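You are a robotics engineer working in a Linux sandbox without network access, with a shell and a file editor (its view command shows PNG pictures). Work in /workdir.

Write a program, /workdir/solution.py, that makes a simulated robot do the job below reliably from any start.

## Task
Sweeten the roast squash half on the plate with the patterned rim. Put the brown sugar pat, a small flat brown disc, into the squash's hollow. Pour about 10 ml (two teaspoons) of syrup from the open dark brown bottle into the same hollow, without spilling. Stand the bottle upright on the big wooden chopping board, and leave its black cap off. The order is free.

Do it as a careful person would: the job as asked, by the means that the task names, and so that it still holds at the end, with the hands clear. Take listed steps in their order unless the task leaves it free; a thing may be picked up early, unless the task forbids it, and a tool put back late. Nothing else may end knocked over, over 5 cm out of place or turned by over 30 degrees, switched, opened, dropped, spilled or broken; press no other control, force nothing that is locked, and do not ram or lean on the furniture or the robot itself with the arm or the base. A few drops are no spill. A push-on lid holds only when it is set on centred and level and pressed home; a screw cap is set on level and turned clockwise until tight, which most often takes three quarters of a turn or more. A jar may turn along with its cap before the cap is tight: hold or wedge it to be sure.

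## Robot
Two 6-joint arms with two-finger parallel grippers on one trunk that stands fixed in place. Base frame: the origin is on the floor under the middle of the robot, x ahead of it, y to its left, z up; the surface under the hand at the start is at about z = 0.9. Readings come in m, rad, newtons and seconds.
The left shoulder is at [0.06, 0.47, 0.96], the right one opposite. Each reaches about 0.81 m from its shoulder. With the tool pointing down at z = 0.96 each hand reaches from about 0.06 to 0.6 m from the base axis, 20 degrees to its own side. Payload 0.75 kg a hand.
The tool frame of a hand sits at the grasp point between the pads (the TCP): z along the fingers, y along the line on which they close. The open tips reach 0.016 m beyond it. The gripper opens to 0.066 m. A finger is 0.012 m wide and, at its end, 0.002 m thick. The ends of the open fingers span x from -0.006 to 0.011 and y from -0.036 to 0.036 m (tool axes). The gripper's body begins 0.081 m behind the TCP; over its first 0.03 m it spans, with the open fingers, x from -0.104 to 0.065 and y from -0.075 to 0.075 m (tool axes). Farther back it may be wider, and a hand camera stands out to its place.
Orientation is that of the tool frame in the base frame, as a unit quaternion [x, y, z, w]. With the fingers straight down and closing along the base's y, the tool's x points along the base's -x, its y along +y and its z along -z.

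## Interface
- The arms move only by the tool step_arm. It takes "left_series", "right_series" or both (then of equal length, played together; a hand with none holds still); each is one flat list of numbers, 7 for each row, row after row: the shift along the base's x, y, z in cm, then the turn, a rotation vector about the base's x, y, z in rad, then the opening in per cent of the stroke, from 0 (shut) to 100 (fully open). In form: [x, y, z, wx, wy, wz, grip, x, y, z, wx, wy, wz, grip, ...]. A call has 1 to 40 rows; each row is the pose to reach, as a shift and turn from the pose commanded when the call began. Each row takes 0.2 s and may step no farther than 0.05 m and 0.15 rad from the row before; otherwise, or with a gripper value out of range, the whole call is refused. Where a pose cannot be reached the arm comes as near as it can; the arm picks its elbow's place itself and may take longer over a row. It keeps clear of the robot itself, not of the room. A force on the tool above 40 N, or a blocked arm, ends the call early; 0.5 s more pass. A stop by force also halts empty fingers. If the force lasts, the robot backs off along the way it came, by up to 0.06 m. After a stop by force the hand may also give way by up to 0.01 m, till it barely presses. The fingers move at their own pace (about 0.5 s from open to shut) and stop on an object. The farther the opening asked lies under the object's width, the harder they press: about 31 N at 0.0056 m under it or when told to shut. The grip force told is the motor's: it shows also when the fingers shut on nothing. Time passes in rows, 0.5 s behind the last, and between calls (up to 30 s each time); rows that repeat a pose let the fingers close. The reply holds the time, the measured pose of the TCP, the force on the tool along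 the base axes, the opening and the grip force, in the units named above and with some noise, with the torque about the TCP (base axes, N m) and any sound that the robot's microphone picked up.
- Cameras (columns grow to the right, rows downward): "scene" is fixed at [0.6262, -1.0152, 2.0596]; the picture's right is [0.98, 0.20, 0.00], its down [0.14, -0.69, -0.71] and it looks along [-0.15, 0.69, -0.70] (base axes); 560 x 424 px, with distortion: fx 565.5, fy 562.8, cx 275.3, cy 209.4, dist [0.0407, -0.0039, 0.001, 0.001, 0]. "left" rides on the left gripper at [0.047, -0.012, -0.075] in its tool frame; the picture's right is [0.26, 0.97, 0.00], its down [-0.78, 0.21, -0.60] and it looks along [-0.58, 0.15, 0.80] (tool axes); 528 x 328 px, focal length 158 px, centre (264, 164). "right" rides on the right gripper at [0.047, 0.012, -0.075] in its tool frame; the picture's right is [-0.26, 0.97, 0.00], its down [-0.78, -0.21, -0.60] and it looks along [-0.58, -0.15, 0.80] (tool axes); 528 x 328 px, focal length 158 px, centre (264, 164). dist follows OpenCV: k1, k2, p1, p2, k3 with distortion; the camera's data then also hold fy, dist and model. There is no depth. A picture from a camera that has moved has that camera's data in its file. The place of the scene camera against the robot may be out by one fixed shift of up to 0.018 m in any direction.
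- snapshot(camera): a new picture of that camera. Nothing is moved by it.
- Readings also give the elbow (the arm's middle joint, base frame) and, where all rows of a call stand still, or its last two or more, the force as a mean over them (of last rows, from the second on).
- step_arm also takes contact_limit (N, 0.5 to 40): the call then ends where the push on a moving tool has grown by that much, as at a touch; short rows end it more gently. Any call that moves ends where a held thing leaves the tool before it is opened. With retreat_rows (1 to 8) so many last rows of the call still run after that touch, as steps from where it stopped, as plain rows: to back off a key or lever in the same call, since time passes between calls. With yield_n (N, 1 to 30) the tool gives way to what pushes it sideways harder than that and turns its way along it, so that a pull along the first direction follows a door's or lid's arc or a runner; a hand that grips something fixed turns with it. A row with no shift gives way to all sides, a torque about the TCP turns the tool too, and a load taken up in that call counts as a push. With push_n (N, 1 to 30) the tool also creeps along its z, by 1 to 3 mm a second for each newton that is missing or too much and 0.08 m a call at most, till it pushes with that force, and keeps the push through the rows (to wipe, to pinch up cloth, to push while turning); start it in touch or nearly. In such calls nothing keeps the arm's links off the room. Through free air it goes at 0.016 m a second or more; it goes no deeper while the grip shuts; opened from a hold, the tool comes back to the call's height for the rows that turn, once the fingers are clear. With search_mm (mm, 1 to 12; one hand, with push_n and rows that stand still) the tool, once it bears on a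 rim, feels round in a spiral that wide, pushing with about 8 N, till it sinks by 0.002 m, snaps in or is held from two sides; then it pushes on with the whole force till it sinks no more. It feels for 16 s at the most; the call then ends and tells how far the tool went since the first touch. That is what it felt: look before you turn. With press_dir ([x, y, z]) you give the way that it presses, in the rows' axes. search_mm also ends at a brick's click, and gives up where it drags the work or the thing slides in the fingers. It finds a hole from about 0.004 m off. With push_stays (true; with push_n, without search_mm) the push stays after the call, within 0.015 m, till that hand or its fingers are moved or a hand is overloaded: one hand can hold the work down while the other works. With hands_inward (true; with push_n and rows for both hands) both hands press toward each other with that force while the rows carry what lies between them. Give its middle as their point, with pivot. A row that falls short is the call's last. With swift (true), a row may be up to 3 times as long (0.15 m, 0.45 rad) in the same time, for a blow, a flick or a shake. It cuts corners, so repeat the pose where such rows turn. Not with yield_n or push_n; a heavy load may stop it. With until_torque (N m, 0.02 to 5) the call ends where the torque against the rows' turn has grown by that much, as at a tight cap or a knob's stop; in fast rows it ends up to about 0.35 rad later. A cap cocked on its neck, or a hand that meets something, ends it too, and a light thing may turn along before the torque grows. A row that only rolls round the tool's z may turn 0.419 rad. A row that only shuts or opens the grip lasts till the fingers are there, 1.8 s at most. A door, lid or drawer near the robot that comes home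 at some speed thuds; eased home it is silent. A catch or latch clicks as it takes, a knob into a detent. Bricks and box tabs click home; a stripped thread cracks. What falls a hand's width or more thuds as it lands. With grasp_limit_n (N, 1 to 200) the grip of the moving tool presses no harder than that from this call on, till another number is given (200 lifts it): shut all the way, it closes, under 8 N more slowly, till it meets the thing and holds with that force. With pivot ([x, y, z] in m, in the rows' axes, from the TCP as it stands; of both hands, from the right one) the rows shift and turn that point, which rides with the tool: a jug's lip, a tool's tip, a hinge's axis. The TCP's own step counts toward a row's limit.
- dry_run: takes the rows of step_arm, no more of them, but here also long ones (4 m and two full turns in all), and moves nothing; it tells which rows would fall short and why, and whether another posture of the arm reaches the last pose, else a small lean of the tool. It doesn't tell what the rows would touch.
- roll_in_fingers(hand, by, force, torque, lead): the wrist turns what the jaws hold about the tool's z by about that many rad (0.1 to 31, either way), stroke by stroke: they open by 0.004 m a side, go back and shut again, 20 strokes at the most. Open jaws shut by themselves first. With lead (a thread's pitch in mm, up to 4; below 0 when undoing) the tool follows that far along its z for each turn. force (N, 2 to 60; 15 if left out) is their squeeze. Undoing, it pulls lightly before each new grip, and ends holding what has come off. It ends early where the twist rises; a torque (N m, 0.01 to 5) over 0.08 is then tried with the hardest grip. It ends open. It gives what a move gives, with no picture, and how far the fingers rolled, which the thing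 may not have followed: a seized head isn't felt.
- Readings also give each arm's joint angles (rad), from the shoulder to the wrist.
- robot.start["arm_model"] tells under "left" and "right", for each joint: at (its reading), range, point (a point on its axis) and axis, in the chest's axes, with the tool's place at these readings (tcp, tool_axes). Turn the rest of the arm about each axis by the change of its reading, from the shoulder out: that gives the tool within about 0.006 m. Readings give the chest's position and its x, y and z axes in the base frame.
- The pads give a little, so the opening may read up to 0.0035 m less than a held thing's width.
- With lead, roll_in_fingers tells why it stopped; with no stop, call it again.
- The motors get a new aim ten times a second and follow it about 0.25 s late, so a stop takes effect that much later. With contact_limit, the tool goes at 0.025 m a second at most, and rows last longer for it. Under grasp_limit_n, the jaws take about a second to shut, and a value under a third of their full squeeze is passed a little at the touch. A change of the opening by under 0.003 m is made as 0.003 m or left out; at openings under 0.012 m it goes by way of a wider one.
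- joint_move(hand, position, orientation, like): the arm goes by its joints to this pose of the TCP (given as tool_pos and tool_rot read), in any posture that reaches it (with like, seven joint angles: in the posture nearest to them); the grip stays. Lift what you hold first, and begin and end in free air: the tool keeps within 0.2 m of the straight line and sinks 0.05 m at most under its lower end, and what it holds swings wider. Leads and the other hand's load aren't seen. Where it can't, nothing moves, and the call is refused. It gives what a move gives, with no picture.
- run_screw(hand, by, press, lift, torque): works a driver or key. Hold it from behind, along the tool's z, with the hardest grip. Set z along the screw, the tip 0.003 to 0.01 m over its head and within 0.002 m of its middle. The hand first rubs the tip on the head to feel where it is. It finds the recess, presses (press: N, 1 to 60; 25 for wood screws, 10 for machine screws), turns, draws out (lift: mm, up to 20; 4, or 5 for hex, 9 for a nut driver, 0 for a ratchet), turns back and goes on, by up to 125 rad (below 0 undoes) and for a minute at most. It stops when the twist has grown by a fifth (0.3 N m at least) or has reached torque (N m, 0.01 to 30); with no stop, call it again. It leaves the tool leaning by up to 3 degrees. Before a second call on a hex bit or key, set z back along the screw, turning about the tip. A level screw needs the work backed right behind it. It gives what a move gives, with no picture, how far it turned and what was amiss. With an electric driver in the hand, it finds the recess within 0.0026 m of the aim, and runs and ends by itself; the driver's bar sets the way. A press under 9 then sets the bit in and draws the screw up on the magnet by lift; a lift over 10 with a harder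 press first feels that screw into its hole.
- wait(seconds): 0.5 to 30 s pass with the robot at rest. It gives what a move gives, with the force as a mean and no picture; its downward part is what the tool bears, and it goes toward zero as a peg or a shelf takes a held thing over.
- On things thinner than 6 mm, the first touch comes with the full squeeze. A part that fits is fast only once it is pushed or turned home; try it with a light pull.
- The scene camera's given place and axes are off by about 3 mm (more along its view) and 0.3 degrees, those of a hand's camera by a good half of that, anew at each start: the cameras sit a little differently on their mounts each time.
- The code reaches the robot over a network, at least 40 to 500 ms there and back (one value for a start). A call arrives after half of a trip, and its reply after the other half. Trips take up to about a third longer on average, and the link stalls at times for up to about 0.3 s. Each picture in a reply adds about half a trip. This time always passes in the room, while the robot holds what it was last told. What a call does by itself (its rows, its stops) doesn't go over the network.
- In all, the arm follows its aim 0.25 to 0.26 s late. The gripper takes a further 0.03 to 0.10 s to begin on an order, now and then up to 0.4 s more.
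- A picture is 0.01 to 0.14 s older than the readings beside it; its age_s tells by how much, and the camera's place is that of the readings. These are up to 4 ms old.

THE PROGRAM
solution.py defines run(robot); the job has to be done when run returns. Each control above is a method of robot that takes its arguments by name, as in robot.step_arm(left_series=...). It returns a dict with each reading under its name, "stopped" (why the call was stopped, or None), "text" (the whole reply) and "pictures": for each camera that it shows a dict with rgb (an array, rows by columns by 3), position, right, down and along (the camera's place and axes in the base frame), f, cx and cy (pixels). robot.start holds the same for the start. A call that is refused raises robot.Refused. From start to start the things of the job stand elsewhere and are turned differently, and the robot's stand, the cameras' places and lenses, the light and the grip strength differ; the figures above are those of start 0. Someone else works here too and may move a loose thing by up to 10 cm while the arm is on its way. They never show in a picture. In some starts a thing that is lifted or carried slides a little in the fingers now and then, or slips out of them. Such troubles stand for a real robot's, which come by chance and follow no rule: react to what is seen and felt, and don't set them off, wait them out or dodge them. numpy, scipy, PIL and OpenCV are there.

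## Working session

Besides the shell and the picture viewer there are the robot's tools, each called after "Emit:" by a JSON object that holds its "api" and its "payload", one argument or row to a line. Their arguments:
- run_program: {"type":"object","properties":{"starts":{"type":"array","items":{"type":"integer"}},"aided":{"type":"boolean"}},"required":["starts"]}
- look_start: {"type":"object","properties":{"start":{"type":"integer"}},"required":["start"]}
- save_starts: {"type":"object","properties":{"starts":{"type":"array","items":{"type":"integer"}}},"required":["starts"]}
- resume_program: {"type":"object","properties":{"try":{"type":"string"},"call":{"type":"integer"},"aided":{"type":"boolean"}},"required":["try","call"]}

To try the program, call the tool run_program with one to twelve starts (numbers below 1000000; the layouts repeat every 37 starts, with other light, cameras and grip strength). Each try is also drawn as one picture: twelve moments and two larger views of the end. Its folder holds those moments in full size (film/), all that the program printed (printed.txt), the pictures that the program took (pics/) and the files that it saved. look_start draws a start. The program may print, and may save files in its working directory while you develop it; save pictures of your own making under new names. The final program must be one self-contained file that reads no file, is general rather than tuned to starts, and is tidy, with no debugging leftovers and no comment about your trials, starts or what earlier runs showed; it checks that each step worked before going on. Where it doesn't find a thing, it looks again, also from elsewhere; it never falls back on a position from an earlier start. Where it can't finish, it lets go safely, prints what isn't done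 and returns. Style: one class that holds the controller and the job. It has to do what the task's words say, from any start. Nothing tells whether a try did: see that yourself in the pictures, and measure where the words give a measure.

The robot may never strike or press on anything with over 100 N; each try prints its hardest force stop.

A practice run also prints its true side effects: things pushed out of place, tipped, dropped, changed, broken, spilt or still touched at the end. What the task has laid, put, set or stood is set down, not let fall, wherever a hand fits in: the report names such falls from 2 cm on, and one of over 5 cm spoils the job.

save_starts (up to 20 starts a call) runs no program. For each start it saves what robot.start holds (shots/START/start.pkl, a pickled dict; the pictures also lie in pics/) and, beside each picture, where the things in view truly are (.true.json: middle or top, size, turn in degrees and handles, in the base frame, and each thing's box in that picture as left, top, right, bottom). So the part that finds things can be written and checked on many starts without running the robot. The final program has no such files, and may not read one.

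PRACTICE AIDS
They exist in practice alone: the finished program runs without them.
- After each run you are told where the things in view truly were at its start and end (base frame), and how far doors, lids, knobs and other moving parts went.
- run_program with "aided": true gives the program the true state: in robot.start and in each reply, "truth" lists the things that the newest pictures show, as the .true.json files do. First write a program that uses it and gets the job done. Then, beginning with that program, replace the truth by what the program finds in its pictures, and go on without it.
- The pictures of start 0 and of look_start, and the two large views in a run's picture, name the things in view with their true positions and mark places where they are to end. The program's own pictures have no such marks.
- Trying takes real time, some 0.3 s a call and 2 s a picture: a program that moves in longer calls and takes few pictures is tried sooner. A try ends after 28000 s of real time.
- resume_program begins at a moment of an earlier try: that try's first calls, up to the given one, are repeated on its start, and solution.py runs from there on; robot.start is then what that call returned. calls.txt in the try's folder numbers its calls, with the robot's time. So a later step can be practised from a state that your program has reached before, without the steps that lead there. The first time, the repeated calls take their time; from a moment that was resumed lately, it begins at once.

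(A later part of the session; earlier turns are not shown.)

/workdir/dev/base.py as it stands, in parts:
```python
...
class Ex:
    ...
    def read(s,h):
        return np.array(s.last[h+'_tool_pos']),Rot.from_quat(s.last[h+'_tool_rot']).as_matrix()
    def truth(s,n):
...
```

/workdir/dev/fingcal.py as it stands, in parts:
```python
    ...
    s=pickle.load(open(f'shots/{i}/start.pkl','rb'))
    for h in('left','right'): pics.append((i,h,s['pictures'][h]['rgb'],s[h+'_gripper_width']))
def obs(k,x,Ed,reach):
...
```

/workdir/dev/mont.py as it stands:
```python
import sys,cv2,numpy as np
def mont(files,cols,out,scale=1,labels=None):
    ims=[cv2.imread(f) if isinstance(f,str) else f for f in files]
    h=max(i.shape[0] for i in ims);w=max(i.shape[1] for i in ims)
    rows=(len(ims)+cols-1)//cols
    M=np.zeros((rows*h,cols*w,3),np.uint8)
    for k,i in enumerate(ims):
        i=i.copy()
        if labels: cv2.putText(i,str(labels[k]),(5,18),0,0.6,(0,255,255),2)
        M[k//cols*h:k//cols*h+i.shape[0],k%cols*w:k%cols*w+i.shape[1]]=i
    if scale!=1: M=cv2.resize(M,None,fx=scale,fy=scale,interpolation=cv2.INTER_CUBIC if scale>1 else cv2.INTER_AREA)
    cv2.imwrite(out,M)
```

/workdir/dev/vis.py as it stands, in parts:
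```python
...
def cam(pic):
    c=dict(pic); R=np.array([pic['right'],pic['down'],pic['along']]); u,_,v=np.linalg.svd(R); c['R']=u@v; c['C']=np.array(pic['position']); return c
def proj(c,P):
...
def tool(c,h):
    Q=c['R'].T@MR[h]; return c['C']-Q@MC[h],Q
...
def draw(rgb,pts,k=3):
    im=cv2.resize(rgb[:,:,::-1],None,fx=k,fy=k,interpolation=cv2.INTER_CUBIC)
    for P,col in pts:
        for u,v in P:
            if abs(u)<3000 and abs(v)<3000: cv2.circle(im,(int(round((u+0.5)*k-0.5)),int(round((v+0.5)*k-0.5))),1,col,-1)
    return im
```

View /workdir/dev/m0.png

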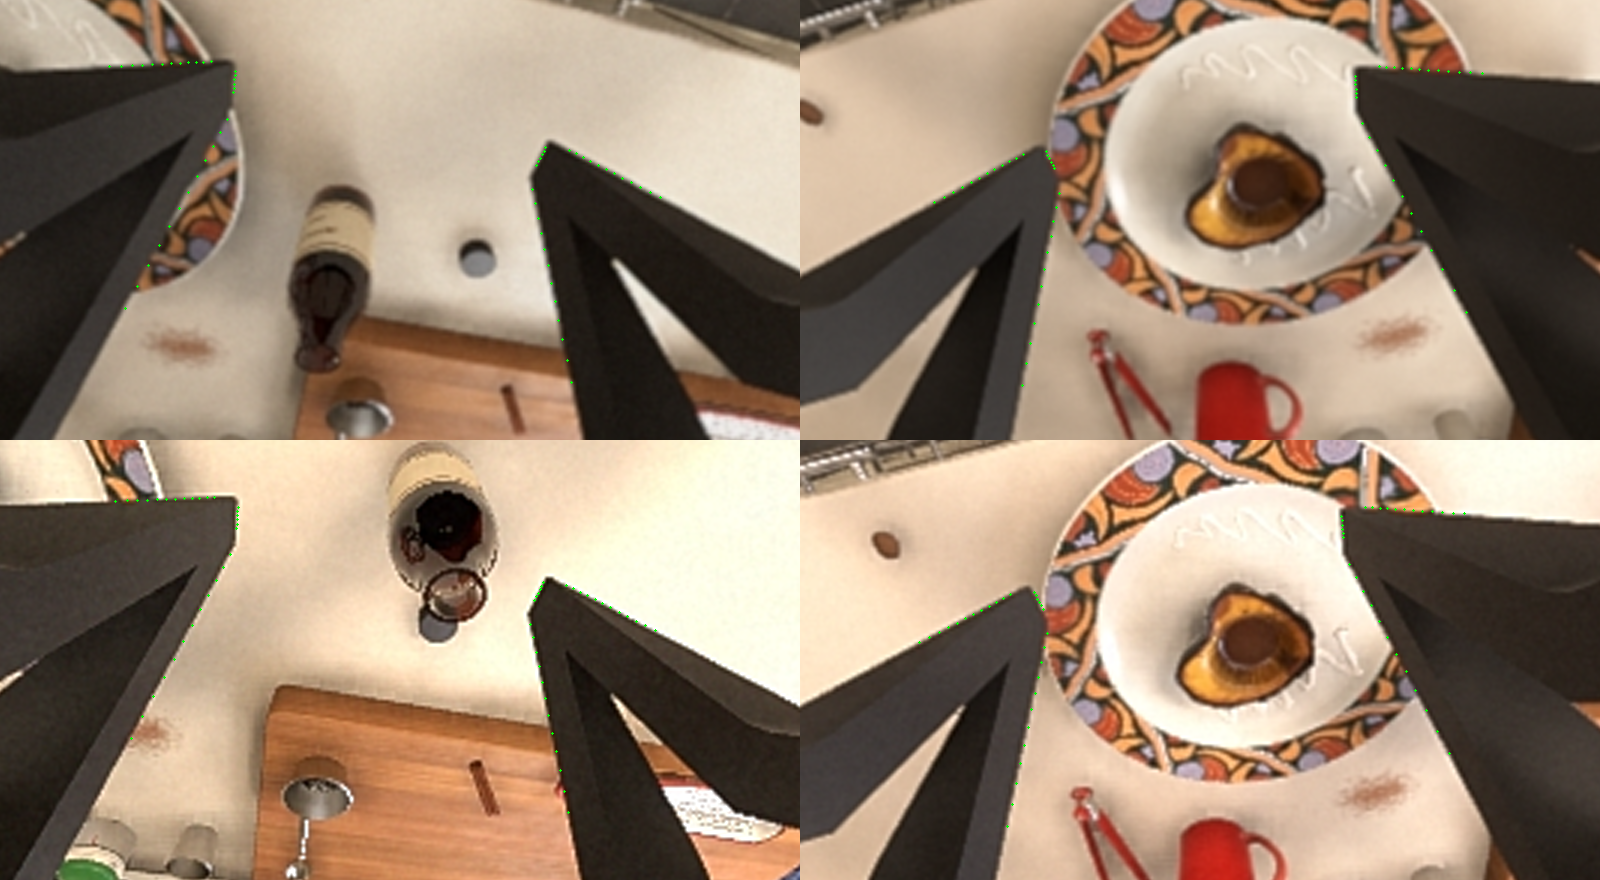

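```bash
cd /workdir; cat > dev/core.py <<'E'
"""Sweeten a roast squash half: pour syrup into its hollow, add the sugar pat, put the bottle on the board."""
from types import SimpleNamespace

import cv2
import numpy as np
from scipy.spatial.transform import Rotation

UP = np.array([0.0, 0.0, 1.0])
DEG = np.pi / 180

# The robot (metres; tool frame where it concerns a hand).
SHOULDER = {"left": np.array([0.06, 0.47, 0.96]), "right": np.array([0.06, -0.47, 0.96])}
LENS_PLACE = {"left": np.array([0.047, -0.0124, -0.0755]), "right": np.array([0.047, 0.0124, -0.0755])}
LENS_AXES = {
    "left": np.array([[0.2555, 0.9668, 0], [-0.7763, 0.205, -0.596], [-0.5762, 0.1525, 0.803]]),
    "right": np.array([[-0.2555, 0.9668, 0], [-0.7763, -0.205, -0.596], [-0.5762, -0.1525, 0.803]]),
}
STROKE = 0.066
TIP = np.array([0.004, 0.0, 0.016])
# Finger shapes as (x, distance outward from the pad, z): two convex pieces, and the edges that the camera sees.
FINGER_PIECES = (
    np.array([[0, 0, 16.5], [9, 0, 16.5], [9, 2, 16.5], [0, 2, 16.5], [-14, 0, -55], [18, 0, -60],
              [14, 26, -30], [-8, 26, -30]]) / 1000,
    np.array([[14, 24, -28], [-12, 24, -28], [15, 38, -32], [-14, 40, -32], [17, 43, -60], [-20, 45, -55],
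              [-20, 0, -55], [18, 0, -70], [-30, 45, -80], [-30, 0, -80]]) / 1000,
)
FINGER_EDGES = np.array([[[8.4, 4.1, 13.7], [12.7, 12.5, -6.8]], [[6.8, 0, 15.7], [2.2, 0, 15.7]],
                         [[-2.0, 0, 12.2], [-15.9, 3.8, -26.4]]]) / 1000

# The things (metres; heights from what each stands on).
COUNTER = 0.9
PLATE_BAND = ((0.1146, 0.0177), (0.1498, 0.026))  # radius and height of the pattern's inner and outer border
BOTTLE_PROFILE = np.array([[0, 27.8], [88, 27.8], [100, 26.2], [110, 23.3], [120, 18.6], [130, 13.4],
                           [135, 12.5], [150, 12.5]]) / 1000  # height, radius
BOTTLE_HEIGHT, NECK = BOTTLE_PROFILE[-1]
BOTTLE_RADIUS = BOTTLE_PROFILE[0, 1]
LABEL = (0.027, 0.085)


class Unfinished(Exception):
    """A step of the job could not be done."""


class SquashJob:
    def __init__(self, robot):
        self.robot = robot
        self.state = robot.start
        self.grip = {hand: 100.0 for hand in SHOULDER}
        self.command = {hand: self.pose(hand) for hand in SHOULDER}
        self.lens_shift = {hand: np.zeros(3) for hand in SHOULDER}
        self.lean = {hand: np.zeros(3) for hand in SHOULDER}
        self.scene_shift = np.zeros(3)

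    # ------------------------------------------------------------------ geometry

    @staticmethod
    def unit(v):
        return v / np.maximum(np.linalg.norm(v, axis=-1, keepdims=True), 1e-12)

    @staticmethod
    def turn(vector):
        return Rotation.from_rotvec(vector).as_matrix()

    @classmethod
    def outward(cls, hand, point):
        """The level direction from the hand's shoulder to the point."""
        return cls.unit((point[:3] - SHOULDER[hand]) * [1, 1, 0])

    @classmethod
    def axes(cls, hand, pose):
        """Tool axes of a pose (x, y, z, pitch, roll): the fingers lie in the arm's upright plane."""
        out = cls.outward(hand, pose)
        z = out * np.cos(pose[3]) - UP * np.sin(pose[3])
        y = np.cross(UP, out)
        return np.column_stack([np.cross(y, z), y, z]) @ cls.turn(UP * pose[4])

    # ------------------------------------------------------------------ motion

    def pose(self, hand):
        """The pose (x, y, z, pitch, roll) that the motors read."""
        place = np.array(self.state[hand + "_tool_pos"])
        axes = Rotation.from_quat(self.state[hand + "_tool_rot"]).as_matrix()
        pitch = np.arctan2(-axes[2, 2], axes[:, 2] @ self.outward(hand, place))
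        rest = self.axes(hand, np.r_[place, pitch, 0]).T @ axes
        return np.r_[place, pitch, np.arctan2(rest[1, 0], rest[0, 0])]

    def swing(self, hand, pose):
        """Go through free air by the joints; this also makes the commanded pose exactly known."""
        quaternion = Rotation.from_matrix(self.axes(hand, pose)).as_quat()
        self.state = self.robot.joint_move(hand=hand, position=pose[:3].tolist(), orientation=quaternion.tolist())
        self.command[hand] = self.pose(hand) if self.state["stopped"] else np.array(pose)

    def play(self, hand, poses, **options):
        """Command these poses, one a row. Returns why the arm stopped, or None."""
        for first in range(0, len(poses), 40):
            start = self.command[hand]
            back = self.axes(hand, start).T
            rows = []
            for pose in poses[first:first + 40]:
                turn = Rotation.from_matrix(self.axes(hand, pose) @ back).as_rotvec()
                rows += np.r_[(pose[:3] - start[:3]) * 100, turn, self.grip[hand]].tolist()
            self.state = self.robot.step_arm(**{hand + "_series": rows}, **options)
            self.command[hand] = np.array(pose)
            if self.state["stopped"]:
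                self.command[hand] = self.pose(hand)
                return self.state["stopped"]
        return None

    def path(self, hand, start, goal, speed, spin=0.5):
        """Rows from start to goal that ease in and out; speed in m/s, spin in rad/s."""
        step = goal - start
        swept = np.linalg.norm(self.outward(hand, goal) - self.outward(hand, start)) * 1.3
        seconds = max(np.linalg.norm(step[:3]) / speed, (np.hypot(step[3], step[4]) + swept) / spin)
        count = int(seconds * 1.3 / 0.2) + 1
        share = np.arange(1, count + 1) / count
        return list(start + np.outer(share - 0.3 * np.sin(2 * np.pi * share) / (2 * np.pi), step))

    def move(self, hand, goal, speed=0.15, spin=0.5, within=0.004, tries=4):
        """Bring the read pose to the goal; the soft joints' error is taken out in a few more calls."""
        start = self.command[hand]
        stopped = self.play(hand, self.path(hand, start, start + goal - self.pose(hand), speed, spin))
        for _ in range(tries):
            error = goal - self.pose(hand)
            if stopped or np.linalg.norm(error * [1, 1, 1, 0.1, 0.1]) < within:
                break
            stopped = self.play(hand, [self.command[hand] + np.clip(0.8 * error, -0.02, 0.02)])
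        return stopped

    def set_grip(self, hand, width, **options):
        self.grip[hand] = float(np.clip(100 * width / STROKE, 0, 100))
        self.play(hand, [self.command[hand]] * 3, **options)
        return self.state[hand + "_gripper_width"]

    # ------------------------------------------------------------------ cameras

    def view(self, name, picture):
        """A picture with its camera's pose; for a hand also the tool's pose and where the fingers hide the room."""
        u, _, v = np.linalg.svd(np.array([picture["right"], picture["down"], picture["along"]]))
        view = SimpleNamespace(
            name=name, rgb=np.asarray(picture["rgb"], np.float32), eye=np.array(picture["position"], float), axes=u @ v,
            focal=np.array([picture["f"], picture.get("fy", picture["f"])]), dist=picture.get("dist"),
            centre=np.array([picture["cx"], picture["cy"]]) - 0.5, clear=np.ones(picture["rgb"].shape[:2], np.uint8))
        if name == "scene":
            view.eye += self.scene_shift
            return view
        view.tool = view.axes.T @ LENS_AXES[name]
        view.tcp = view.eye - view.tool @ LENS_PLACE[name]
        view.eye += view.tool @ self.lens_shift[name]
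        for side in (-1, 1):
            for piece in FINGER_PIECES:
                points = (piece + [0, self.state[name + "_gripper_width"] / 2, 0]) * [1, side, 1]
                self.hide(view, view.tcp + points @ view.tool.T, 5)
        self.tip_view(view, self.lean[name])
        return view

    def look(self, name):
        return self.view(name, self.robot.snapshot(camera=name)["pictures"][name])

    def tip_view(self, view, vector):
        """Turn a hand's view about its TCP."""
        turn = self.turn(vector)
        view.eye = view.tcp + turn @ (view.eye - view.tcp)
        view.axes = view.axes @ turn.T
        view.tool = turn @ view.tool

    def hide(self, view, points, margin):
        """Leave the outline of these points, and some pixels round it, out of all searches."""
        hull = cv2.convexHull(np.clip(self.project(view, points), -5000, 5000).astype(np.int32))
        cv2.fillPoly(view.clear, [hull], 0)
        cv2.polylines(view.clear, [hull], True, 0, 2 * margin + 1)

    @staticmethod
    def project(view, points):
        local = (points - view.eye) @ view.axes.T
        flat = local[..., :2] / np.maximum(local[..., 2:], 1e-3)
        if view.dist is not None:
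            k1, k2, p1, p2, k3 = view.dist
            x, y = flat[..., 0], flat[..., 1]
            r = np.minimum(x * x + y * y, 2)
            gain = 1 + r * (k1 + r * (k2 + r * k3))
            flat = np.stack([x * gain + 2 * p1 * x * y + p2 * (r + 2 * x * x),
                             y * gain + p1 * (r + 2 * y * y) + 2 * p2 * x * y], -1)
        return flat * view.focal + view.centre

    @staticmethod
    def sample(image, pixels, smooth=True):
        """Image values at an array of pixels (rows by columns by 2); zero outside."""
        pixels = np.clip(pixels, -10, 2000).astype(np.float32)
        mode = cv2.INTER_LINEAR if smooth else cv2.INTER_NEAREST
        return np.concatenate([cv2.remap(image, pixels[i:i + 30000], None, mode) for i in range(0, len(pixels), 30000)])

    @staticmethod
    def blur(image, sigma):
        return cv2.GaussianBlur(image, (0, 0), sigma)

    @staticmethod
    def grid(centre, spans, step):
        ticks = [np.arange(-round(span / step), round(span / step) + 1) * step for span in spans]
        return centre + np.stack(np.meshgrid(*ticks), -1).reshape(-1, 3)

    # ------------------------------------------------------------------ fitting outlines to pictures
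    # An outline is a set of points on a thing's edges, each with the normal of the plane through the eye and the
    # edge. The normal points to the brighter side.

    def edge_pixels(self, view, outline):
        points, normals = outline
        return self.project(view, points), self.unit(normals @ view.axes[:2].T)

    def contrast(self, view, shade, outline, gap):
        """For each of many outlines: how much brighter the picture is on the side that should be, point by point."""
        pixels, across = self.edge_pixels(view, outline)
        sides = [pixels + gap * across, pixels - gap * across]
        bright, dark = (self.sample(shade, side) for side in sides)
        seen = self.sample(view.clear, sides[0], False) & self.sample(view.clear, sides[1], False)
        return (bright - dark) / (bright + dark + 20) * seen, seen

    def nearest_edges(self, view, shade, outline, reach):
        """Where each point's edge really lies, within reach pixels; and whether there is one."""
        pixels, across = self.edge_pixels(view, outline)
        steps = np.arange(-reach - 1.5, reach + 1.6, 0.5)
        lines = pixels[:, None] + steps[:, None] * across[:, None]
        values = self.sample(self.blur(shade, 0.5 + reach / 10), lines)
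        rise, steps = values[:, 4:] - values[:, :-4], steps[2:-2]
        best = np.argmax((rise * np.exp(-0.3 * (steps / reach) ** 2))[:, 1:-1], 1) + 1
        a, b, c = (rise[np.arange(len(best)), best + k] for k in (-1, 0, 1))
        offset = steps[best] + 0.5 * np.clip(0.5 * (a - c) / np.minimum(a - 2 * b + c, -1e-6), -1, 1)
        seen = self.sample(view.clear, lines, False).all(1)
        return pixels + offset[:, None] * across, across, seen, seen & (b > 10)

    def align(self, view, shade, model, spread, reaches):
        """Find the numbers, near zero by the given spread, for which model(numbers) lies on the picture's edges.

        Returns them with the share of the visible points that have an edge, and the number of such points."""
        spread = np.array(spread)
        numbers = np.zeros(len(spread))
        for reach in reaches:
            targets, across, seen, found = self.nearest_edges(view, shade, model(numbers), reach)

            def misses(trial):
                return ((self.project(view, model(trial)[0]) - targets) * across).sum(1)

            for _ in range(4):
                miss = misses(numbers)
                slopes = np.column_stack([(misses(numbers + 0.01 * step) - miss) / 0.01 for step in np.diag(spread)])
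                weighted = slopes.T * found / (1 + (3 * miss / reach) ** 2) / reach
                numbers = numbers - spread * np.linalg.solve(weighted @ slopes + np.eye(len(spread)),
                                                             weighted @ miss + numbers / spread)
        hits = np.sum(found & (np.abs(misses(numbers)) < 1))
        return numbers, hits / max(seen.sum(), 1), hits

    def fit_round(self, view, shade, outline_of, foot, axis, shift, tilt, reaches):
        """Fit a round thing's place and axis, trusting the guess by shift (m) and tilt (rad)."""
        first = self.unit(np.cross(axis, view.axes[0] + 0.3 * view.axes[2]))
        sideways = np.array([first, np.cross(axis, first)])

        def placed(numbers):
            return foot + numbers[:3], self.unit(axis + numbers[3:] @ sideways)

        numbers, share, hits = self.align(view, shade, lambda n: outline_of(view.eye, *placed(n)),
                                          [shift] * 3 + [tilt] * 2, reaches)
        foot, axis = placed(numbers)
        return SimpleNamespace(foot=foot, axis=axis, share=share, hits=hits)

    def circle_outline(self, eye, centre, axis, radius, count, sign):
        """A circle that is brighter outside (sign 1) or inside (sign -1)."""
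        first = self.unit(np.cross(axis, [1.0, 0, 0]))
        angles = np.arange(count)[:, None] * 2 * np.pi / count
        radial = np.cos(angles) * first + np.sin(angles) * np.cross(axis, first)
        points = centre[..., None, :] + radius * radial
        return points, sign * np.cross(points - eye, np.cross(axis, radial))

    def plate_outline(self, eye, foot, axis, count=120):
        rings = [self.circle_outline(eye, foot + height * axis, axis, radius, count, sign)
                 for (radius, height), sign in zip(PLATE_BAND, (-1, 1))]
        return tuple(np.concatenate(part, -2) for part in zip(*rings))

    def bottle_outline(self, eye, foot, axis, count=16):
        """The label's lower and upper border, the mouth's rim, and both flanks of the dark glass."""
        arc = np.linspace(-0.85, 0.85, count)
        flank = np.r_[np.linspace(0.007, 0.023, count // 3), np.linspace(0.09, 0.146, count)]
        heights = np.r_[np.repeat(LABEL, count), np.full(count // 2, BOTTLE_HEIGHT), flank, flank]
        round_by = np.r_[arc, arc, arc[::2], np.ones(len(flank)), -np.ones(len(flank))]
        ring = np.r_[np.ones(count), -np.ones(count), np.ones(count // 2), np.zeros(2 * len(flank))]
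        radii = np.interp(heights, *BOTTLE_PROFILE.T)
        slopes = (np.interp(heights + 0.002, *BOTTLE_PROFILE.T) - np.interp(heights - 0.002, *BOTTLE_PROFILE.T)) / 0.004
        to_eye = eye - foot
        above = (to_eye @ axis)[..., None]
        distance = np.linalg.norm(to_eye - above * axis, axis=-1, keepdims=True) + 1e-6
        front = ((to_eye - above * axis) / distance)[..., None, :]
        angles = round_by * np.arccos(np.clip((radii + slopes * (above - heights)) / distance, -1, 1))
        angles = angles + np.pi * ((heights == BOTTLE_HEIGHT) & (above > BOTTLE_HEIGHT))
        radial = np.cos(angles)[..., None] * front + np.sin(angles)[..., None] * np.cross(axis, front)
        points = foot[..., None, :] + heights[:, None] * axis + radii[:, None] * radial
        planes = np.cross(points - eye, np.cross(axis, radial))
        planes *= (np.sign(planes @ axis) * ring)[..., None]
        return points, np.where(ring[:, None] == 0, radial - slopes[:, None] * axis, planes)

    # ------------------------------------------------------------------ finding things

    def calibrate_lens(self, view):
        """Measure how a hand's camera sits on its mount, from the edges of the open fingers."""
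        points, normals = [], []
        for side in (-1, 1):
            for (start, end), count in zip((FINGER_EDGES + [0, STROKE / 2, 0]) * [1, side, 1], (12, 6, 12)):
                normal = np.cross(start - LENS_PLACE[view.name], end - start)
                normal *= np.sign(normal @ (start - [0.003, side * (STROKE / 2 + 0.004), 0]))
                points += list(np.linspace(start, end, count))
                normals += [normal] * count
        points, normals = np.array(points), np.array(normals) @ view.tool.T
        whole = SimpleNamespace(**{**vars(view), "clear": np.ones_like(view.clear)})
        shift, share, _ = self.align(whole, view.rgb.max(2), lambda n: (view.tcp + (points - n) @ view.tool.T, normals),
                                     [0.002] * 3, (8, 5, 3, 2))
        if share > 0.6:
            self.lens_shift[view.name] = self.lens_shift[view.name] + shift
        return share > 0.6

    def level_view(self, view, found):
        """A thing known to stand upright tells how the hand truly leans: correct the view and the thing's place."""
        error = np.cross(found.axis, UP)
        self.lean[view.name] = self.lean[view.name] + error
        self.tip_view(view, error)
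        found.foot = view.tcp + self.turn(error) @ (found.foot - view.tcp)
        found.axis = UP

    def find_plate(self, view, near, span):
        """The middle of the plate's foot, or None."""
        shade = view.rgb.min(2)
        scale = view.focal[0] / np.linalg.norm(near - view.eye)
        feet = self.grid(near, (span, span, 0), 0.008)
        score, _ = self.contrast(view, self.blur(shade, 0.004 * scale), self.plate_outline(view.eye, feet, UP, 36),
                                 0.009 * scale)
        foot = feet[np.argmax(np.minimum(score, 0.25).sum(1))]
        if view.name == "scene":
            found = self.fit_round(view, shade, self.plate_outline, foot, UP, 0.012, 0.005, (5, 3, 2, 2))
        else:
            found = self.fit_round(view, shade, self.plate_outline, foot, UP, 0.02, 0.07, (14, 10, 7, 4, 3, 2))
        if found.share < 0.6 or found.hits < 70:
            return None
        if view.name != "scene":
            self.level_view(view, found)
        return found.foot

    def bottle_score(self, view, feet, axis, gap):
        """How well the picture shows a bottle at each of these places: label borders and flanks must all be there."""
        shade = self.blur(view.rgb[..., 1], gap / 2)
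        score, _ = self.contrast(view, shade, self.bottle_outline(view.eye, feet, axis, 8), gap)
        score = np.minimum(score, 0.4)
        parts = [score[:, :8], score[:, 8:16], score[:, 20:30], score[:, 30:]]
        means = np.array([part.mean(1) for part in parts])
        return means.mean(0) + means[:2].min(0)

    def find_bottle(self, view, near, span):
        """The standing bottle's fit, or None."""
        scale = view.focal[0] / np.linalg.norm(near + 0.06 * UP - view.eye)
        feet = self.grid(near, (span, span, 0), 0.005)
        score = self.bottle_score(view, feet, UP, 0.008 * scale)
        feet = self.grid(feet[np.argmax(score)], (0.018, 0.018, 0.009), 0.003)
        scale = view.focal[0] / np.linalg.norm(feet.mean(0) + 0.06 * UP - view.eye)
        score = self.bottle_score(view, feet, UP, 0.004 * scale)
        tilt = 0.005 if view.name == "scene" else 0.05
        reaches = np.maximum(np.array([0.004, 0.003, 0.002, 0.001]) * scale, 2)
        found = self.fit_round(view, view.rgb[..., 1], self.bottle_outline, feet[np.argmax(score)], UP, 0.008, tilt, reaches)
        found.score = score.max()
        return found
E
cat > dev/off.py <<'E'
import sys,pickle,json,os,time; sys.path.insert(0,'dev')
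from types import SimpleNamespace
import numpy as np, cv2
from mont import mont
from vis import draw
import core
from core import *
np.set_printoptions(suppress=True,linewidth=200)
def start(i):
    s=pickle.load(open(f'shots/{i}/start.pkl','rb')); T={}
    for c in ['scene','left','right']:
        for t in json.load(open(f'shots/{i}/pics/000_{c}.true.json'))['things']: T[t['name']]=t
    return s,T
def job(i):
    s,T=start(i); J=SquashJob(SimpleNamespace(start=s))
    for h in('left','right'): J.calibrate_lens(J.view(h,s['pictures'][h]))
    return J,s,T
def foot(t): return np.r_[t['centre'][:2],t['foot_top_z'][0]]
def logview(J,l):
    J.state=l['last']; return J.view(l['cam'],l['pic'])
def crop(im,uv,k,w=200):
    c=((uv.max(0)+uv.min(0))/2*k).astype(int); p=cv2.copyMakeBorder(im,w,w,w,w,0); c=np.clip(c,0,[im.shape[1],im.shape[0]]); return p[c[1]:c[1]+2*w,c[0]:c[0]+2*w]
E
cat > dev/t1.py <<'E'
from off import *
for i in range(20):
    J,s,T=job(i); v=J.view('scene',s['pictures']['scene']); t=time.time()
    p=J.find_plate(v,np.array([0.45,0,0.9]),0.35); t1=time.time()
    if p is not None: J.scene_shift[2]=0.9-p[2]; v=J.view('scene',s['pictures']['scene'])
    b=J.find_bottle(v,np.array([0.45,0.1,0.9]),0.35)
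    print(i,(J.lens_shift['left']*1e3).round(1),None if p is None else ((p-foot(T['patterned plate']))*1e3).round(1),((b.foot-foot(T['maple syrup bottle']))*1e3).round(1),round(b.score,2),round(b.share,2),b.hits,round(t1-t,2),round(time.time()-t1,2))
ims=[]
for run,i in[('003_start0',0),('003_start1',1),('004_start0',0)]:
    J,s,T=job(i)
    for l in pickle.load(open(f'runs/{run}/log.pkl','rb')):
        if l['tag'] in('l0','l1','l2','l3','l4'):
            v=logview(J,l); tb=foot([t for t in l['truth'] if 'maple' in t['name']][0]); b=J.find_bottle(v,tb+[0.02,0.03,0],0.12); J.level_view(v,b)
            print(run,l['tag'],((b.foot-tb)*1e3).round(1),np.degrees(J.lean['left']).round(1),round(b.score,2),round(b.share,2),b.hits)
            uv=J.project(v,J.bottle_outline(v.eye,b.foot,b.axis)[0]); ims.append(crop(draw(l['pic']['rgb'],[(uv,(0,255,0))],2.5),uv,2.5,280)[:,110:-110])
mont(ims,5,'dev/m0.png')
E
python3 dev/t1.py
```

```text
0 [-0.6  0.7  0.9] [ 3.3 10.4  8.5] [ 237.2 -362.9   -1. ] 0.45 0.3 25 0.54 0.81
1 [-0.7  0.7 -1. ] [-7.6 -2.   1. ] [-15.   14.5  -8.7] 0.52 0.94 77 0.42 0.73
2 [ 0.8 -0.1 -0.5] [-3.1 -6.8 -1.3] [-4.3  4.4 -9.4] 0.51 0.91 75 0.39 0.57
3 [-0.8  1.4 -0.4] [ 8.  -0.3  1.6] [ 5.8  8.3 -7.1] 0.52 0.95 78 0.28 0.52
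4 [ 1.6  0.8 -0.2] [-6.5  9.1  4.9] [ -24.1 -267.6    3.2] 0.34 0.35 29 0.35 0.7
5 [0.6 0.3 0.2] [ 2.3  5.  -1.2] [ 0.1 12.1 -6. ] 0.5 0.95 78 0.33 0.66
6 [-1.9 -2.1  0.2] [ 8.3 -4.8  8.2] [12.3  4.7 -7.6] 0.5 0.89 73 0.37 0.66
7 [-1.2 -1.2  1.8] [-7.1  9.2  3.3] [-9.2 20.6 -9.8] 0.48 0.9 74 0.37 0.66
8 [0.8 0.5 0.4] [-4.3 10.2  4.4] [-10.2  32.2  -8.4] 0.52 0.91 75 0.36 0.73
9 [ 5.2 -0.7 -3.1] [-6.9  7.1 -1.4] [-12.6  26.   -7.5] 0.5 0.95 78 0.37 0.67
10 [ 2.1 -1.2 -0.8] [ -9.7 -10.2  -1. ] [-14.7   0.2  -8.9] 0.5 0.94 77 0.37 0.61
11 [-1.8  1.7  2.3] [-3.7  7.6  6.1] [  30.4 -218.2    1.3] 0.39 0.37 30 0.3 0.55
12 [-2.5  0.3  0.2] [8.1 5.7 6.2] [10.4 17.1 -9.9] 0.52 0.95 78 0.36 0.68
13 [-0.6 -0.1 -1.4] [-6.4  9.6 -1.9] [-10.7  14.9  -3.4] 0.55 0.89 73 0.48 0.72
14 [-0.1  1.3  0.1] [ 3.6 -8.   1.7] [  4.8   5.4 -13.7] 0.38 0.74 61 0.26 0.49
15 [-0.1 -1.3 -1.9] [-0.1 -0.7  4.8] [-2.2  8.1 -6.5] 0.51 0.94 77 0.28 0.5
16 [-2.   1.8  2.3] [-10.2   2.6  -1.2] [-16.8  18.5  -9.8] 0.5 0.94 77 0.26 0.5
17 [ 3.6 -0.5 -0.8] [ 2.1  3.4 -1.1] [ 3.8 14.1 -9.6] 0.48 0.89 73 0.27 0.5
18 [-1.5 -0.3  2.2] [  1.9 -10.8   3.8] [ 2.  -0.6 -6.7] 0.5 0.93 76 0.27 0.65
19 [-0.2  0.3 -2.5] [ 9.8 -0.7 10.9] [20.5 21.5 -9.1] 0.53 0.93 76 0.28 0.52
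003_start0 l0 [14.5 -3.9 -0.3] [-2.7 -0.3  0. ] 0.54 0.91 62
003_start0 l1 [ -5.4 -13.3  -2.7] [-0.8  1.4  0. ] 0.55 0.77 63
003_start0 l2 [ -8.6 -17.8  -0.4] [-0.8  0.9  0. ] 0.52 0.76 56
003_start0 l3 [ -8.3 -17.    0.2] [-0.6  1.2  0. ] 0.5 0.81 60
003_start1 l0 [ 1.7  3.8 -3.3] [ 1.8 -0.8  0. ] 0.47 0.88 64
003_start1 l1 [ 2.6  1.2 -5.8] [ 2.6 -0.4  0. ] 0.52 0.8 66
003_start1 l2 [ 5.6 -1.4 -1.1] [ 1.1 -1.3  0. ] 0.55 0.74 61
003_start1 l3 [ 4.6 -0.6 -0.8] [ 1.4 -0.9  0. ] 0.58 0.73 60
004_start0 l3 [ -8.3 -17.2   0.3] [-0.4  1.2  0. ] 0.54 0.77 58
004_start0 l4 [ -8.2 -15.9   0.3] [-0.5  1.4  0. ] 0.55 0.74 61
```

View /workdir/dev/m0.png

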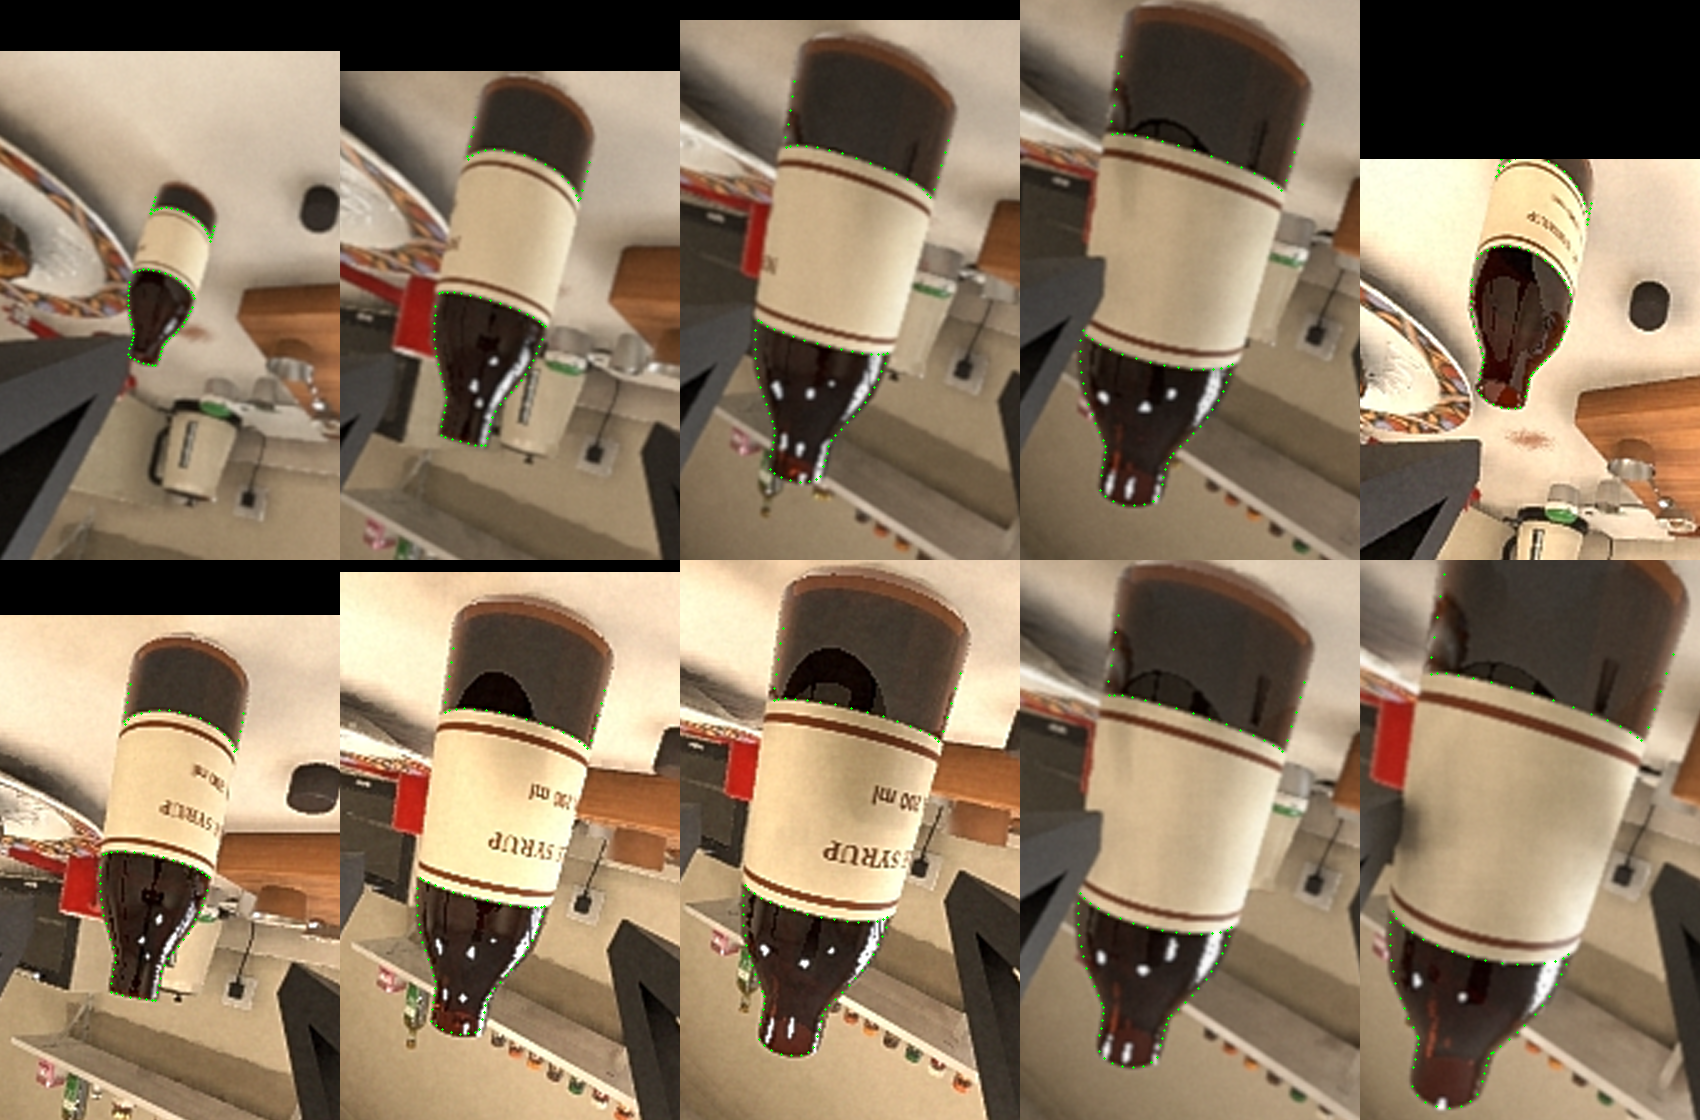

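```bash
cd /workdir; python3 - <<'E'
s=open('dev/core.py').read()
a=s.index('    def find_bottle(')
s=s[:a]+'''    def find_bottle(self, view, near, span):
        """The middle of the standing bottle's foot, or None."""
        feet = self.grid(near, (span, span, 0), 0.005)
        scale = view.focal[0] / np.linalg.norm(near + 0.06 * UP - view.eye)
        score = self.bottle_score(view, feet, UP, 0.007 * scale)
        fixed = view.name == "scene"
        fits = []
        for _ in range(5):
            peak = feet[np.argmax(score)]
            score[np.linalg.norm(feet - peak, axis=1) < 0.025] = -np.inf
            scale = view.focal[0] / np.linalg.norm(peak + 0.06 * UP - view.eye)
            close = self.grid(peak, (0.018, 0.018, 0 if fixed else 0.012), 0.003)
            peak = close[np.argmax(self.bottle_score(view, close, UP, 0.004 * scale))]
            reaches = np.maximum(np.array([0.004, 0.003, 0.002, 0.001]) * scale, 2)
            fits.append(self.fit_round(view, view.rgb[..., 1], self.bottle_outline, peak, UP,
                                       (0.008, 0.008, 0.0005 if fixed else 0.008), 0.005 if fixed else 0.05, reaches))
            if fits[-1].hits > 55 and fits[-1].share > 0.7:
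                break
        found = max(fits, key=lambda fit: fit.hits)
        if found.share < 0.55 or found.hits < 38:
            return None
        if not fixed:
            self.level_view(view, found)
        return found.foot

    def find_held_bottle(self, view):
        """Measure how the bottle sits in the left hand; it may have slid or swivelled between the pads."""
        scale = view.focal[0] / 0.08
        best = (-np.inf, None, None)
        for angle in np.arange(-30, 31, 5) * DEG:
            axis = self.turn(np.array([0, angle, 0])) @ self.held.axis
            pinch = self.held.foot - (self.held.foot @ self.held.axis) * self.held.axis
            feet = np.array([pinch - height * axis + [0, 0, depth] for height in np.arange(0.035, 0.11, 0.003)
                             for depth in np.arange(-0.012, 0.013, 0.004)])
            feet, axis = view.tcp + feet @ view.tool.T, view.tool @ axis
            score = self.bottle_score(view, feet, axis, 0.003 * scale)
            if score.max() > best[0]:
                best = (score.max(), feet[np.argmax(score)], axis)
        found = self.fit_round(view, view.rgb[..., 1], self.bottle_outline, best[1], best[2], 0.003, 0.05, (7, 5, 3, 2))
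        if found.share < 0.45 or found.hits < 22:
            return False
        self.held = SimpleNamespace(foot=view.tool.T @ (found.foot - view.tcp), axis=view.tool.T @ found.axis)
        return True

    # ------------------------------------------------------------------ the bottle

    def true_axes(self, hand, pose):
        return self.turn(self.lean[hand]) @ self.axes(hand, pose)

    def upright_pose(self, point, axis):
        """The left hand's pose at this point for which an axis (tool frame) truly stands upright."""
        pose = np.r_[point, np.arctan2(-axis[2], -axis[0]), 0]
        for _ in range(5):
            error = np.cross(self.true_axes("left", pose) @ axis, UP)
            out = self.outward("left", pose)
            pose[3] += error @ np.cross(UP, out)
            pose[4] += error @ out / np.cos(pose[3])
        return pose

    def take_bottle(self, foot):
        """Close in on the bottle step by step, looking anew before each, and shut the fingers on its label."""
        self.set_grip("left", STROKE)
        stages = ((0.12, 0.06, 28), (0.065, 0.01, 20), (0.032, 0, 20), (0.012, 0, 20), (-0.004, 0, 20))
        stage = 0
        for _ in range(16):
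            back, rise, pitch = stages[stage]
            point = foot - back * self.outward("left", foot) + (GRASP_HEIGHT + rise) * UP
            axis = np.array([-np.cos(pitch * DEG), 0, -np.sin(pitch * DEG)])
            self.move("left", self.upright_pose(point, axis), 0.12 if stage < 2 else 0.04, within=0.0015 if stage else 0.005)
            view = self.look("left")
            seen = self.find_bottle(view, foot, 0.12 if stage < 3 else 0.02)
            if seen is None:
                return False
            miss = view.tcp + back * self.outward("left", seen) - seen - (GRASP_HEIGHT + rise) * UP
            foot = seen
            aside = abs(miss @ view.tool[:, 1])
            self.note("bottle", stage, foot, miss, aside, self.lean["left"] / DEG)
            if np.linalg.norm(miss) > 0.03 and stage:
                stage = 0
            elif aside < (0.03, 0.012, 0.004, 0.004, 0.004)[stage]:
                stage += 1
            if stage == len(stages):
                break
        else:
            return False
        self.held = SimpleNamespace(foot=view.tool.T @ (foot - view.tcp) * [1, 0, 1], axis=view.tool.T @ UP)
        width = self.set_grip("left", 0)
        return width > 0.045

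    def note(self, *values):
        pass
'''
s=s.replace("[shift] * 3 + [tilt] * 2","np.r_[np.ones(3) * shift, tilt, tilt]")
s=s.replace("LABEL = (0.027, 0.085)\n","LABEL = (0.027, 0.085)\nGRASP_HEIGHT = 0.065\n")
open('dev/core.py','w').write(s)
E
cat > dev/dbg.py <<'E'


import pickle
np.set_printoptions(suppress=True, precision=4, linewidth=220)
class Debug(SquashJob):
    def __init__(s, robot):
        s.log=[]; s.tag=''; s.truths=[]
        super().__init__(robot)
    def note(s,*v): print(f"[{s.state['t']:.1f}]",*[round(x,4) if isinstance(x,float) else x for x in v])
    def truth(s,n):
        for t in s.state.get('truth') or []:
            if t['name']==n: return t
    def view(s,name,picture):
        import sys
        f=sys._getframe(2 if sys._getframe(1).f_code.co_name=='look' else 1).f_code.co_name
        s.log.append(dict(tag=f"{len(s.log)}{s.tag or f}",cam=name,pic=picture,last={k:v for k,v in s.state.items() if k not in('pictures','text','arm_model')},truth=s.state.get('truth'),
            mem=pickle.dumps({k:v for k,v in vars(s).items() if k not in('robot','state','log','truths') and not hasattr(v,'rgb')})))
        return super().view(name,picture)
    def save(s): pickle.dump(s.log,open('log.pkl','wb'))
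E
cat > dev/exp1.py <<'E'
def run(robot):
    e=Debug(robot)
    sq=np.array(e.truth('squash')['top']); b=np.array(e.truth('maple syrup bottle')['centre']); b[2]=0.9
    try:
        for h in SHOULDER: e.calibrate_lens(e.view(h,robot.start['pictures'][h]))
        e.swing('left',np.r_[0.27,0.33,1.15,45*DEG,0])
        print(e.take_bottle(b),e.state['left_gripper_width'],e.state['left_grasp_force'],e.truth('maple syrup bottle')); print(e.held)
        print(e.find_held_bottle(e.look('left')),e.held)
        e.move('left',e.pose('left')+[0,0,0.08,0,0],0.08)
        print(e.find_held_bottle(e.look('left')),e.held,e.truth('maple syrup bottle'))
        v=e.outward('right',sq)
        e.swing('right',np.r_[sq-0.12*v+0.15*UP,50*DEG,165*DEG])
        e.move('right',np.r_[sq-0.065*v+0.07*UP,50*DEG,165*DEG]); e.tag='ref'; e.look('right')
        off=np.zeros(3)
        def pose(roll,hi=0):
            P=np.r_[sq,20*DEG,roll]
            for i in range(5):
                R=e.axes('left',P); ax=R@e.held.axis; dn=e.unit(-UP+ax[2]*ax); f=R@e.held.foot
                lip=f+0.15*ax+0.012*dn; low=(f+0.028*dn)[2]
                P[:3]=sq-lip+off; P[2]=max(0.978-lip[2],0.945-low)+hi+off[2]
            return P,np.degrees(np.arccos(ax[2])),lip
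        def actual():
            t=e.truth('maple syrup bottle'); return t
        P,_,_=pose(45*DEG); e.move('left',P+[0.03,0.03,0.02,0,-15*DEG],0.1)
        for r in list(range(50,70,5))+list(range(70,100,2)):
            P,t,lip=pose(r*DEG); e.move('left',P,0.05,tries=1); e.tag=f'r{r}'; e.look('right')
            T=actual(); q=e.pose('left'); c=q[:3]+e.axes('left',q)@(e.held.foot+0.075*e.held.axis)
            print(r,round(t,1),e.state['t'],T,'err',np.array(T['centre'])-c,e.state['left_joint angles'])
            if r<=60: off=c-np.array(T['centre'])
            if r%10==0: e.tag=f's{r}'; e.look('scene'); e.tag=f'l{r}'; e.look('left')
            if r>=92: break
        P,_,_=pose(45*DEG); e.move('left',P,0.1,tries=0); e.tag='end'; e.look('right'); print(e.state['truth'])
    finally: e.save()
E
cat dev/core.py dev/dbg.py dev/exp1.py > solution.py
```

```text
(no output)
```

Emit:
{"api": "run_program", "payload": {
  "starts": [0],
  "aided": true
}}

```text
start 0: the program ran to its end; ended at 53 s after 72 calls; force stops 0; side effects: syrup bottle tipped; syrup bottle is still touched; picture: runs/005_start0/film.png
truly, at the start (base frame, m): brown sugar pat middle [0.281, -0.401, 0.905], turned -172.0 degrees; squash top [0.41, -0.1, 0.919], turned -90.0 degrees; maple syrup bottle middle [0.435, 0.129, 0.975], turned -25.0 degrees; roast squash half middle [0.406, -0.107, 0.927], turned -90.0 degrees; butcher block board middle [0.774, 0.433, 0.919], turned -90.0 degrees; patterned plate middle [0.41, -0.1, 0.913], turned -90.0 degrees; syrup bottle cap middle [0.45, 0.25, 0.909], turned -90.0 degrees; steel vanilla cup middle [0.615, 0.182, 0.953], turned -90.0 degrees; mug middle [0.66, -0.16, 0.947], turned 110.0 degrees
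truly, at the end (base frame, m): brown sugar pat middle [0.281, -0.401, 0.905], turned -172.0 degrees; squash top [0.41, -0.1, 0.919], turned -90.0 degrees; maple syrup bottle middle [0.465, -0.079, 0.991], turned -59.0 degrees; roast squash half middle [0.406, -0.107, 0.927], turned -90.0 degrees; butcher block board middle [0.774, 0.433, 0.919], turned -90.0 degrees; patterned plate middle [0.41, -0.1, 0.913], turned -90.0 degrees; mug middle [0.66, -0.16, 0.947], turned 110.0 degrees; tongs middle [0.686, -0.27, 0.915], turned 0.0 degrees; steel vanilla cup middle [0.615, 0.182, 0.953], turned -90.0 degrees; syrup bottle cap middle [0.45, 0.25, 0.909], turned -90.0 degrees; dial middle [0.825, -0.045, 0.948], turned to 0.0 degrees (shut 0.0, open 355.0); kitchen timer middle [0.825, -0.045, 0.917], turned -90.0 degrees; steel peppercorn cup middle [0.805, 0.06, 0.923], turned -90.0 degrees; tasting spoon middle [0.73, 0.178, 0.945], turned 3.0 degrees; cinnamon stick middle [0.603, 0.337, 0.942], turned -148.0 degrees; kitchen scale tare button middle [0.909, -0.03, 0.919], slid to -0.0 (shut 0.0, open 0.002)
truly, parts that move: dial turns from 0 (shut) to 355 (open) degrees: 0 at the start, 0 to 0 on the way, 0 at the end; top baking cabinet drawer slides from 0 (shut) to 475 (open) mm: 0 at the start, 0 to 0 on the way, 0 at the end; kitchen scale tare button slides from 0 (shut) to 2 (open) mm: -0 at the start, -0 to -0 on the way, -0 at the end
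031] [0.923, 0.693, 0.0, 1.243, -0.288, -0.021, -1.316]
[{'name': 'brown sugar pat', 'centre': [0.281, -0.401, 0.905], 'size': [0.021, 0.018, 0.009], 'yaw': -172.0, 'tilt': 0, 'foot_top_z': [0.9, 0.909]}, {'name': 'squash', 'top': [0.41, -0.1, 0.919], 'size': [0.032, 0.032], 'yaw': -90.0}, {'name': 'maple syrup bottle', 'centre': [0.465, -0.079, 0.991], 'size': [0.056, 0.056, 0.15], 'yaw': -59.0, 'tilt': 41, 'foot_top_z': [0.915, 1.068]}, {'name': 'roast squash half', 'centre': [0.406, -0.107, 0.927], 'size': [0.105, 0.101, 0.04], 'yaw': -90.0, 'tilt': 0, 'foot_top_z': [0.907, 0.947]}, {'name': 'butcher block board', 'centre': [0.774, 0.433, 0.919], 'size': [0.61, 0.456, 0.038], 'yaw': -90.0, 'tilt': 0, 'foot_top_z': [0.9, 0.938]}, {'name': 'patterned plate', 'centre': [0.41, -0.1, 0.913], 'size': [0.306, 0.306, 0.026], 'yaw': -90.0, 'tilt': 0, 'foot_top_z': [0.9, 0.926]}, {'name': 'mug', 'centre': [0.66, -0.16, 0.947], 'size': [0.116, 0.078, 0.095], 'yaw': 110.0, 'tilt': 0, 'foot_top_z': [0.9, 0.995], 'handles': [[0.642, -0.11, 0.955]]}, {'name': 'tongs', 'centre': [0.686, -0.27, 0.915], 'size': [0.269, 0.045, 0.03], 'yaw': 0.0, 'tilt': 0, 'foot_top_z': [0.9, 0.93], 'handles': [[0.654, -0.285, 0.915]]}, {'name': 'steel vanilla cup', 'centre': [0.615, 0.182, 0.953], 'size': [0.061, 0.059, 0.031], 'yaw': -90.0, 'tilt': 0, 'foot_top_z': [0.938, 0.969]}, {'name': 'syrup bottle cap', 'centre': [0.45, 0.25, 0.909], 'size': [0.034, 0.034, 0.018], 'yaw': -90.0, 'tilt': 0, 'foot_top_z': [0.9, 0.917]}, {'name': 'dial', 'centre': [0.825, -0.045, 0.948], 'moves': 'turns', 'axis': [0.0, 0.0, -1.0], 'pivot': [0.825, -0.045, 0.939], 'now': 0.0, 'shut_open': [0.0, 355.0]}, {'name': 'kitchen timer', 'centre': [0.825, -0.045, 0.917], 'size': [0.062, 0.062, 0.034], 'yaw': -90.0, 'tilt': 0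, 'foot_top_z': [0.9, 0.934]}, {'name': 'steel peppercorn cup', 'centre': [0.805, 0.06, 0.923], 'size': [0.051, 0.05, 0.045], 'yaw': -90.0, 'tilt': 0, 'foot_top_z': [0.9, 0.945]}, {'name': 'tasting spoon', 'centre': [0.73, 0.178, 0.945], 'size': [0.14, 0.029, 0.014], 'yaw': 3.0, 'tilt': 0, 'foot_top_z': [0.938, 0.952], 'handles': [[0.711, 0.177, 0.945]]}, {'name': 'cinnamon stick', 'centre': [0.603, 0.337, 0.942], 'size': [0.078, 0.013, 0.008], 'yaw': -148.0, 'tilt': 0, 'foot_top_z': [0.938, 0.946]}, {'name': 'kitchen scale tare button', 'centre': [0.909, -0.03, 0.919], 'handles': [[0.909, -0.03, 0.921]], 'moves': 'slides', 'axis': [0.0, 0.0, -1.0], 'now': -0.0, 'shut_open': [0.0, 0.002]}]
```

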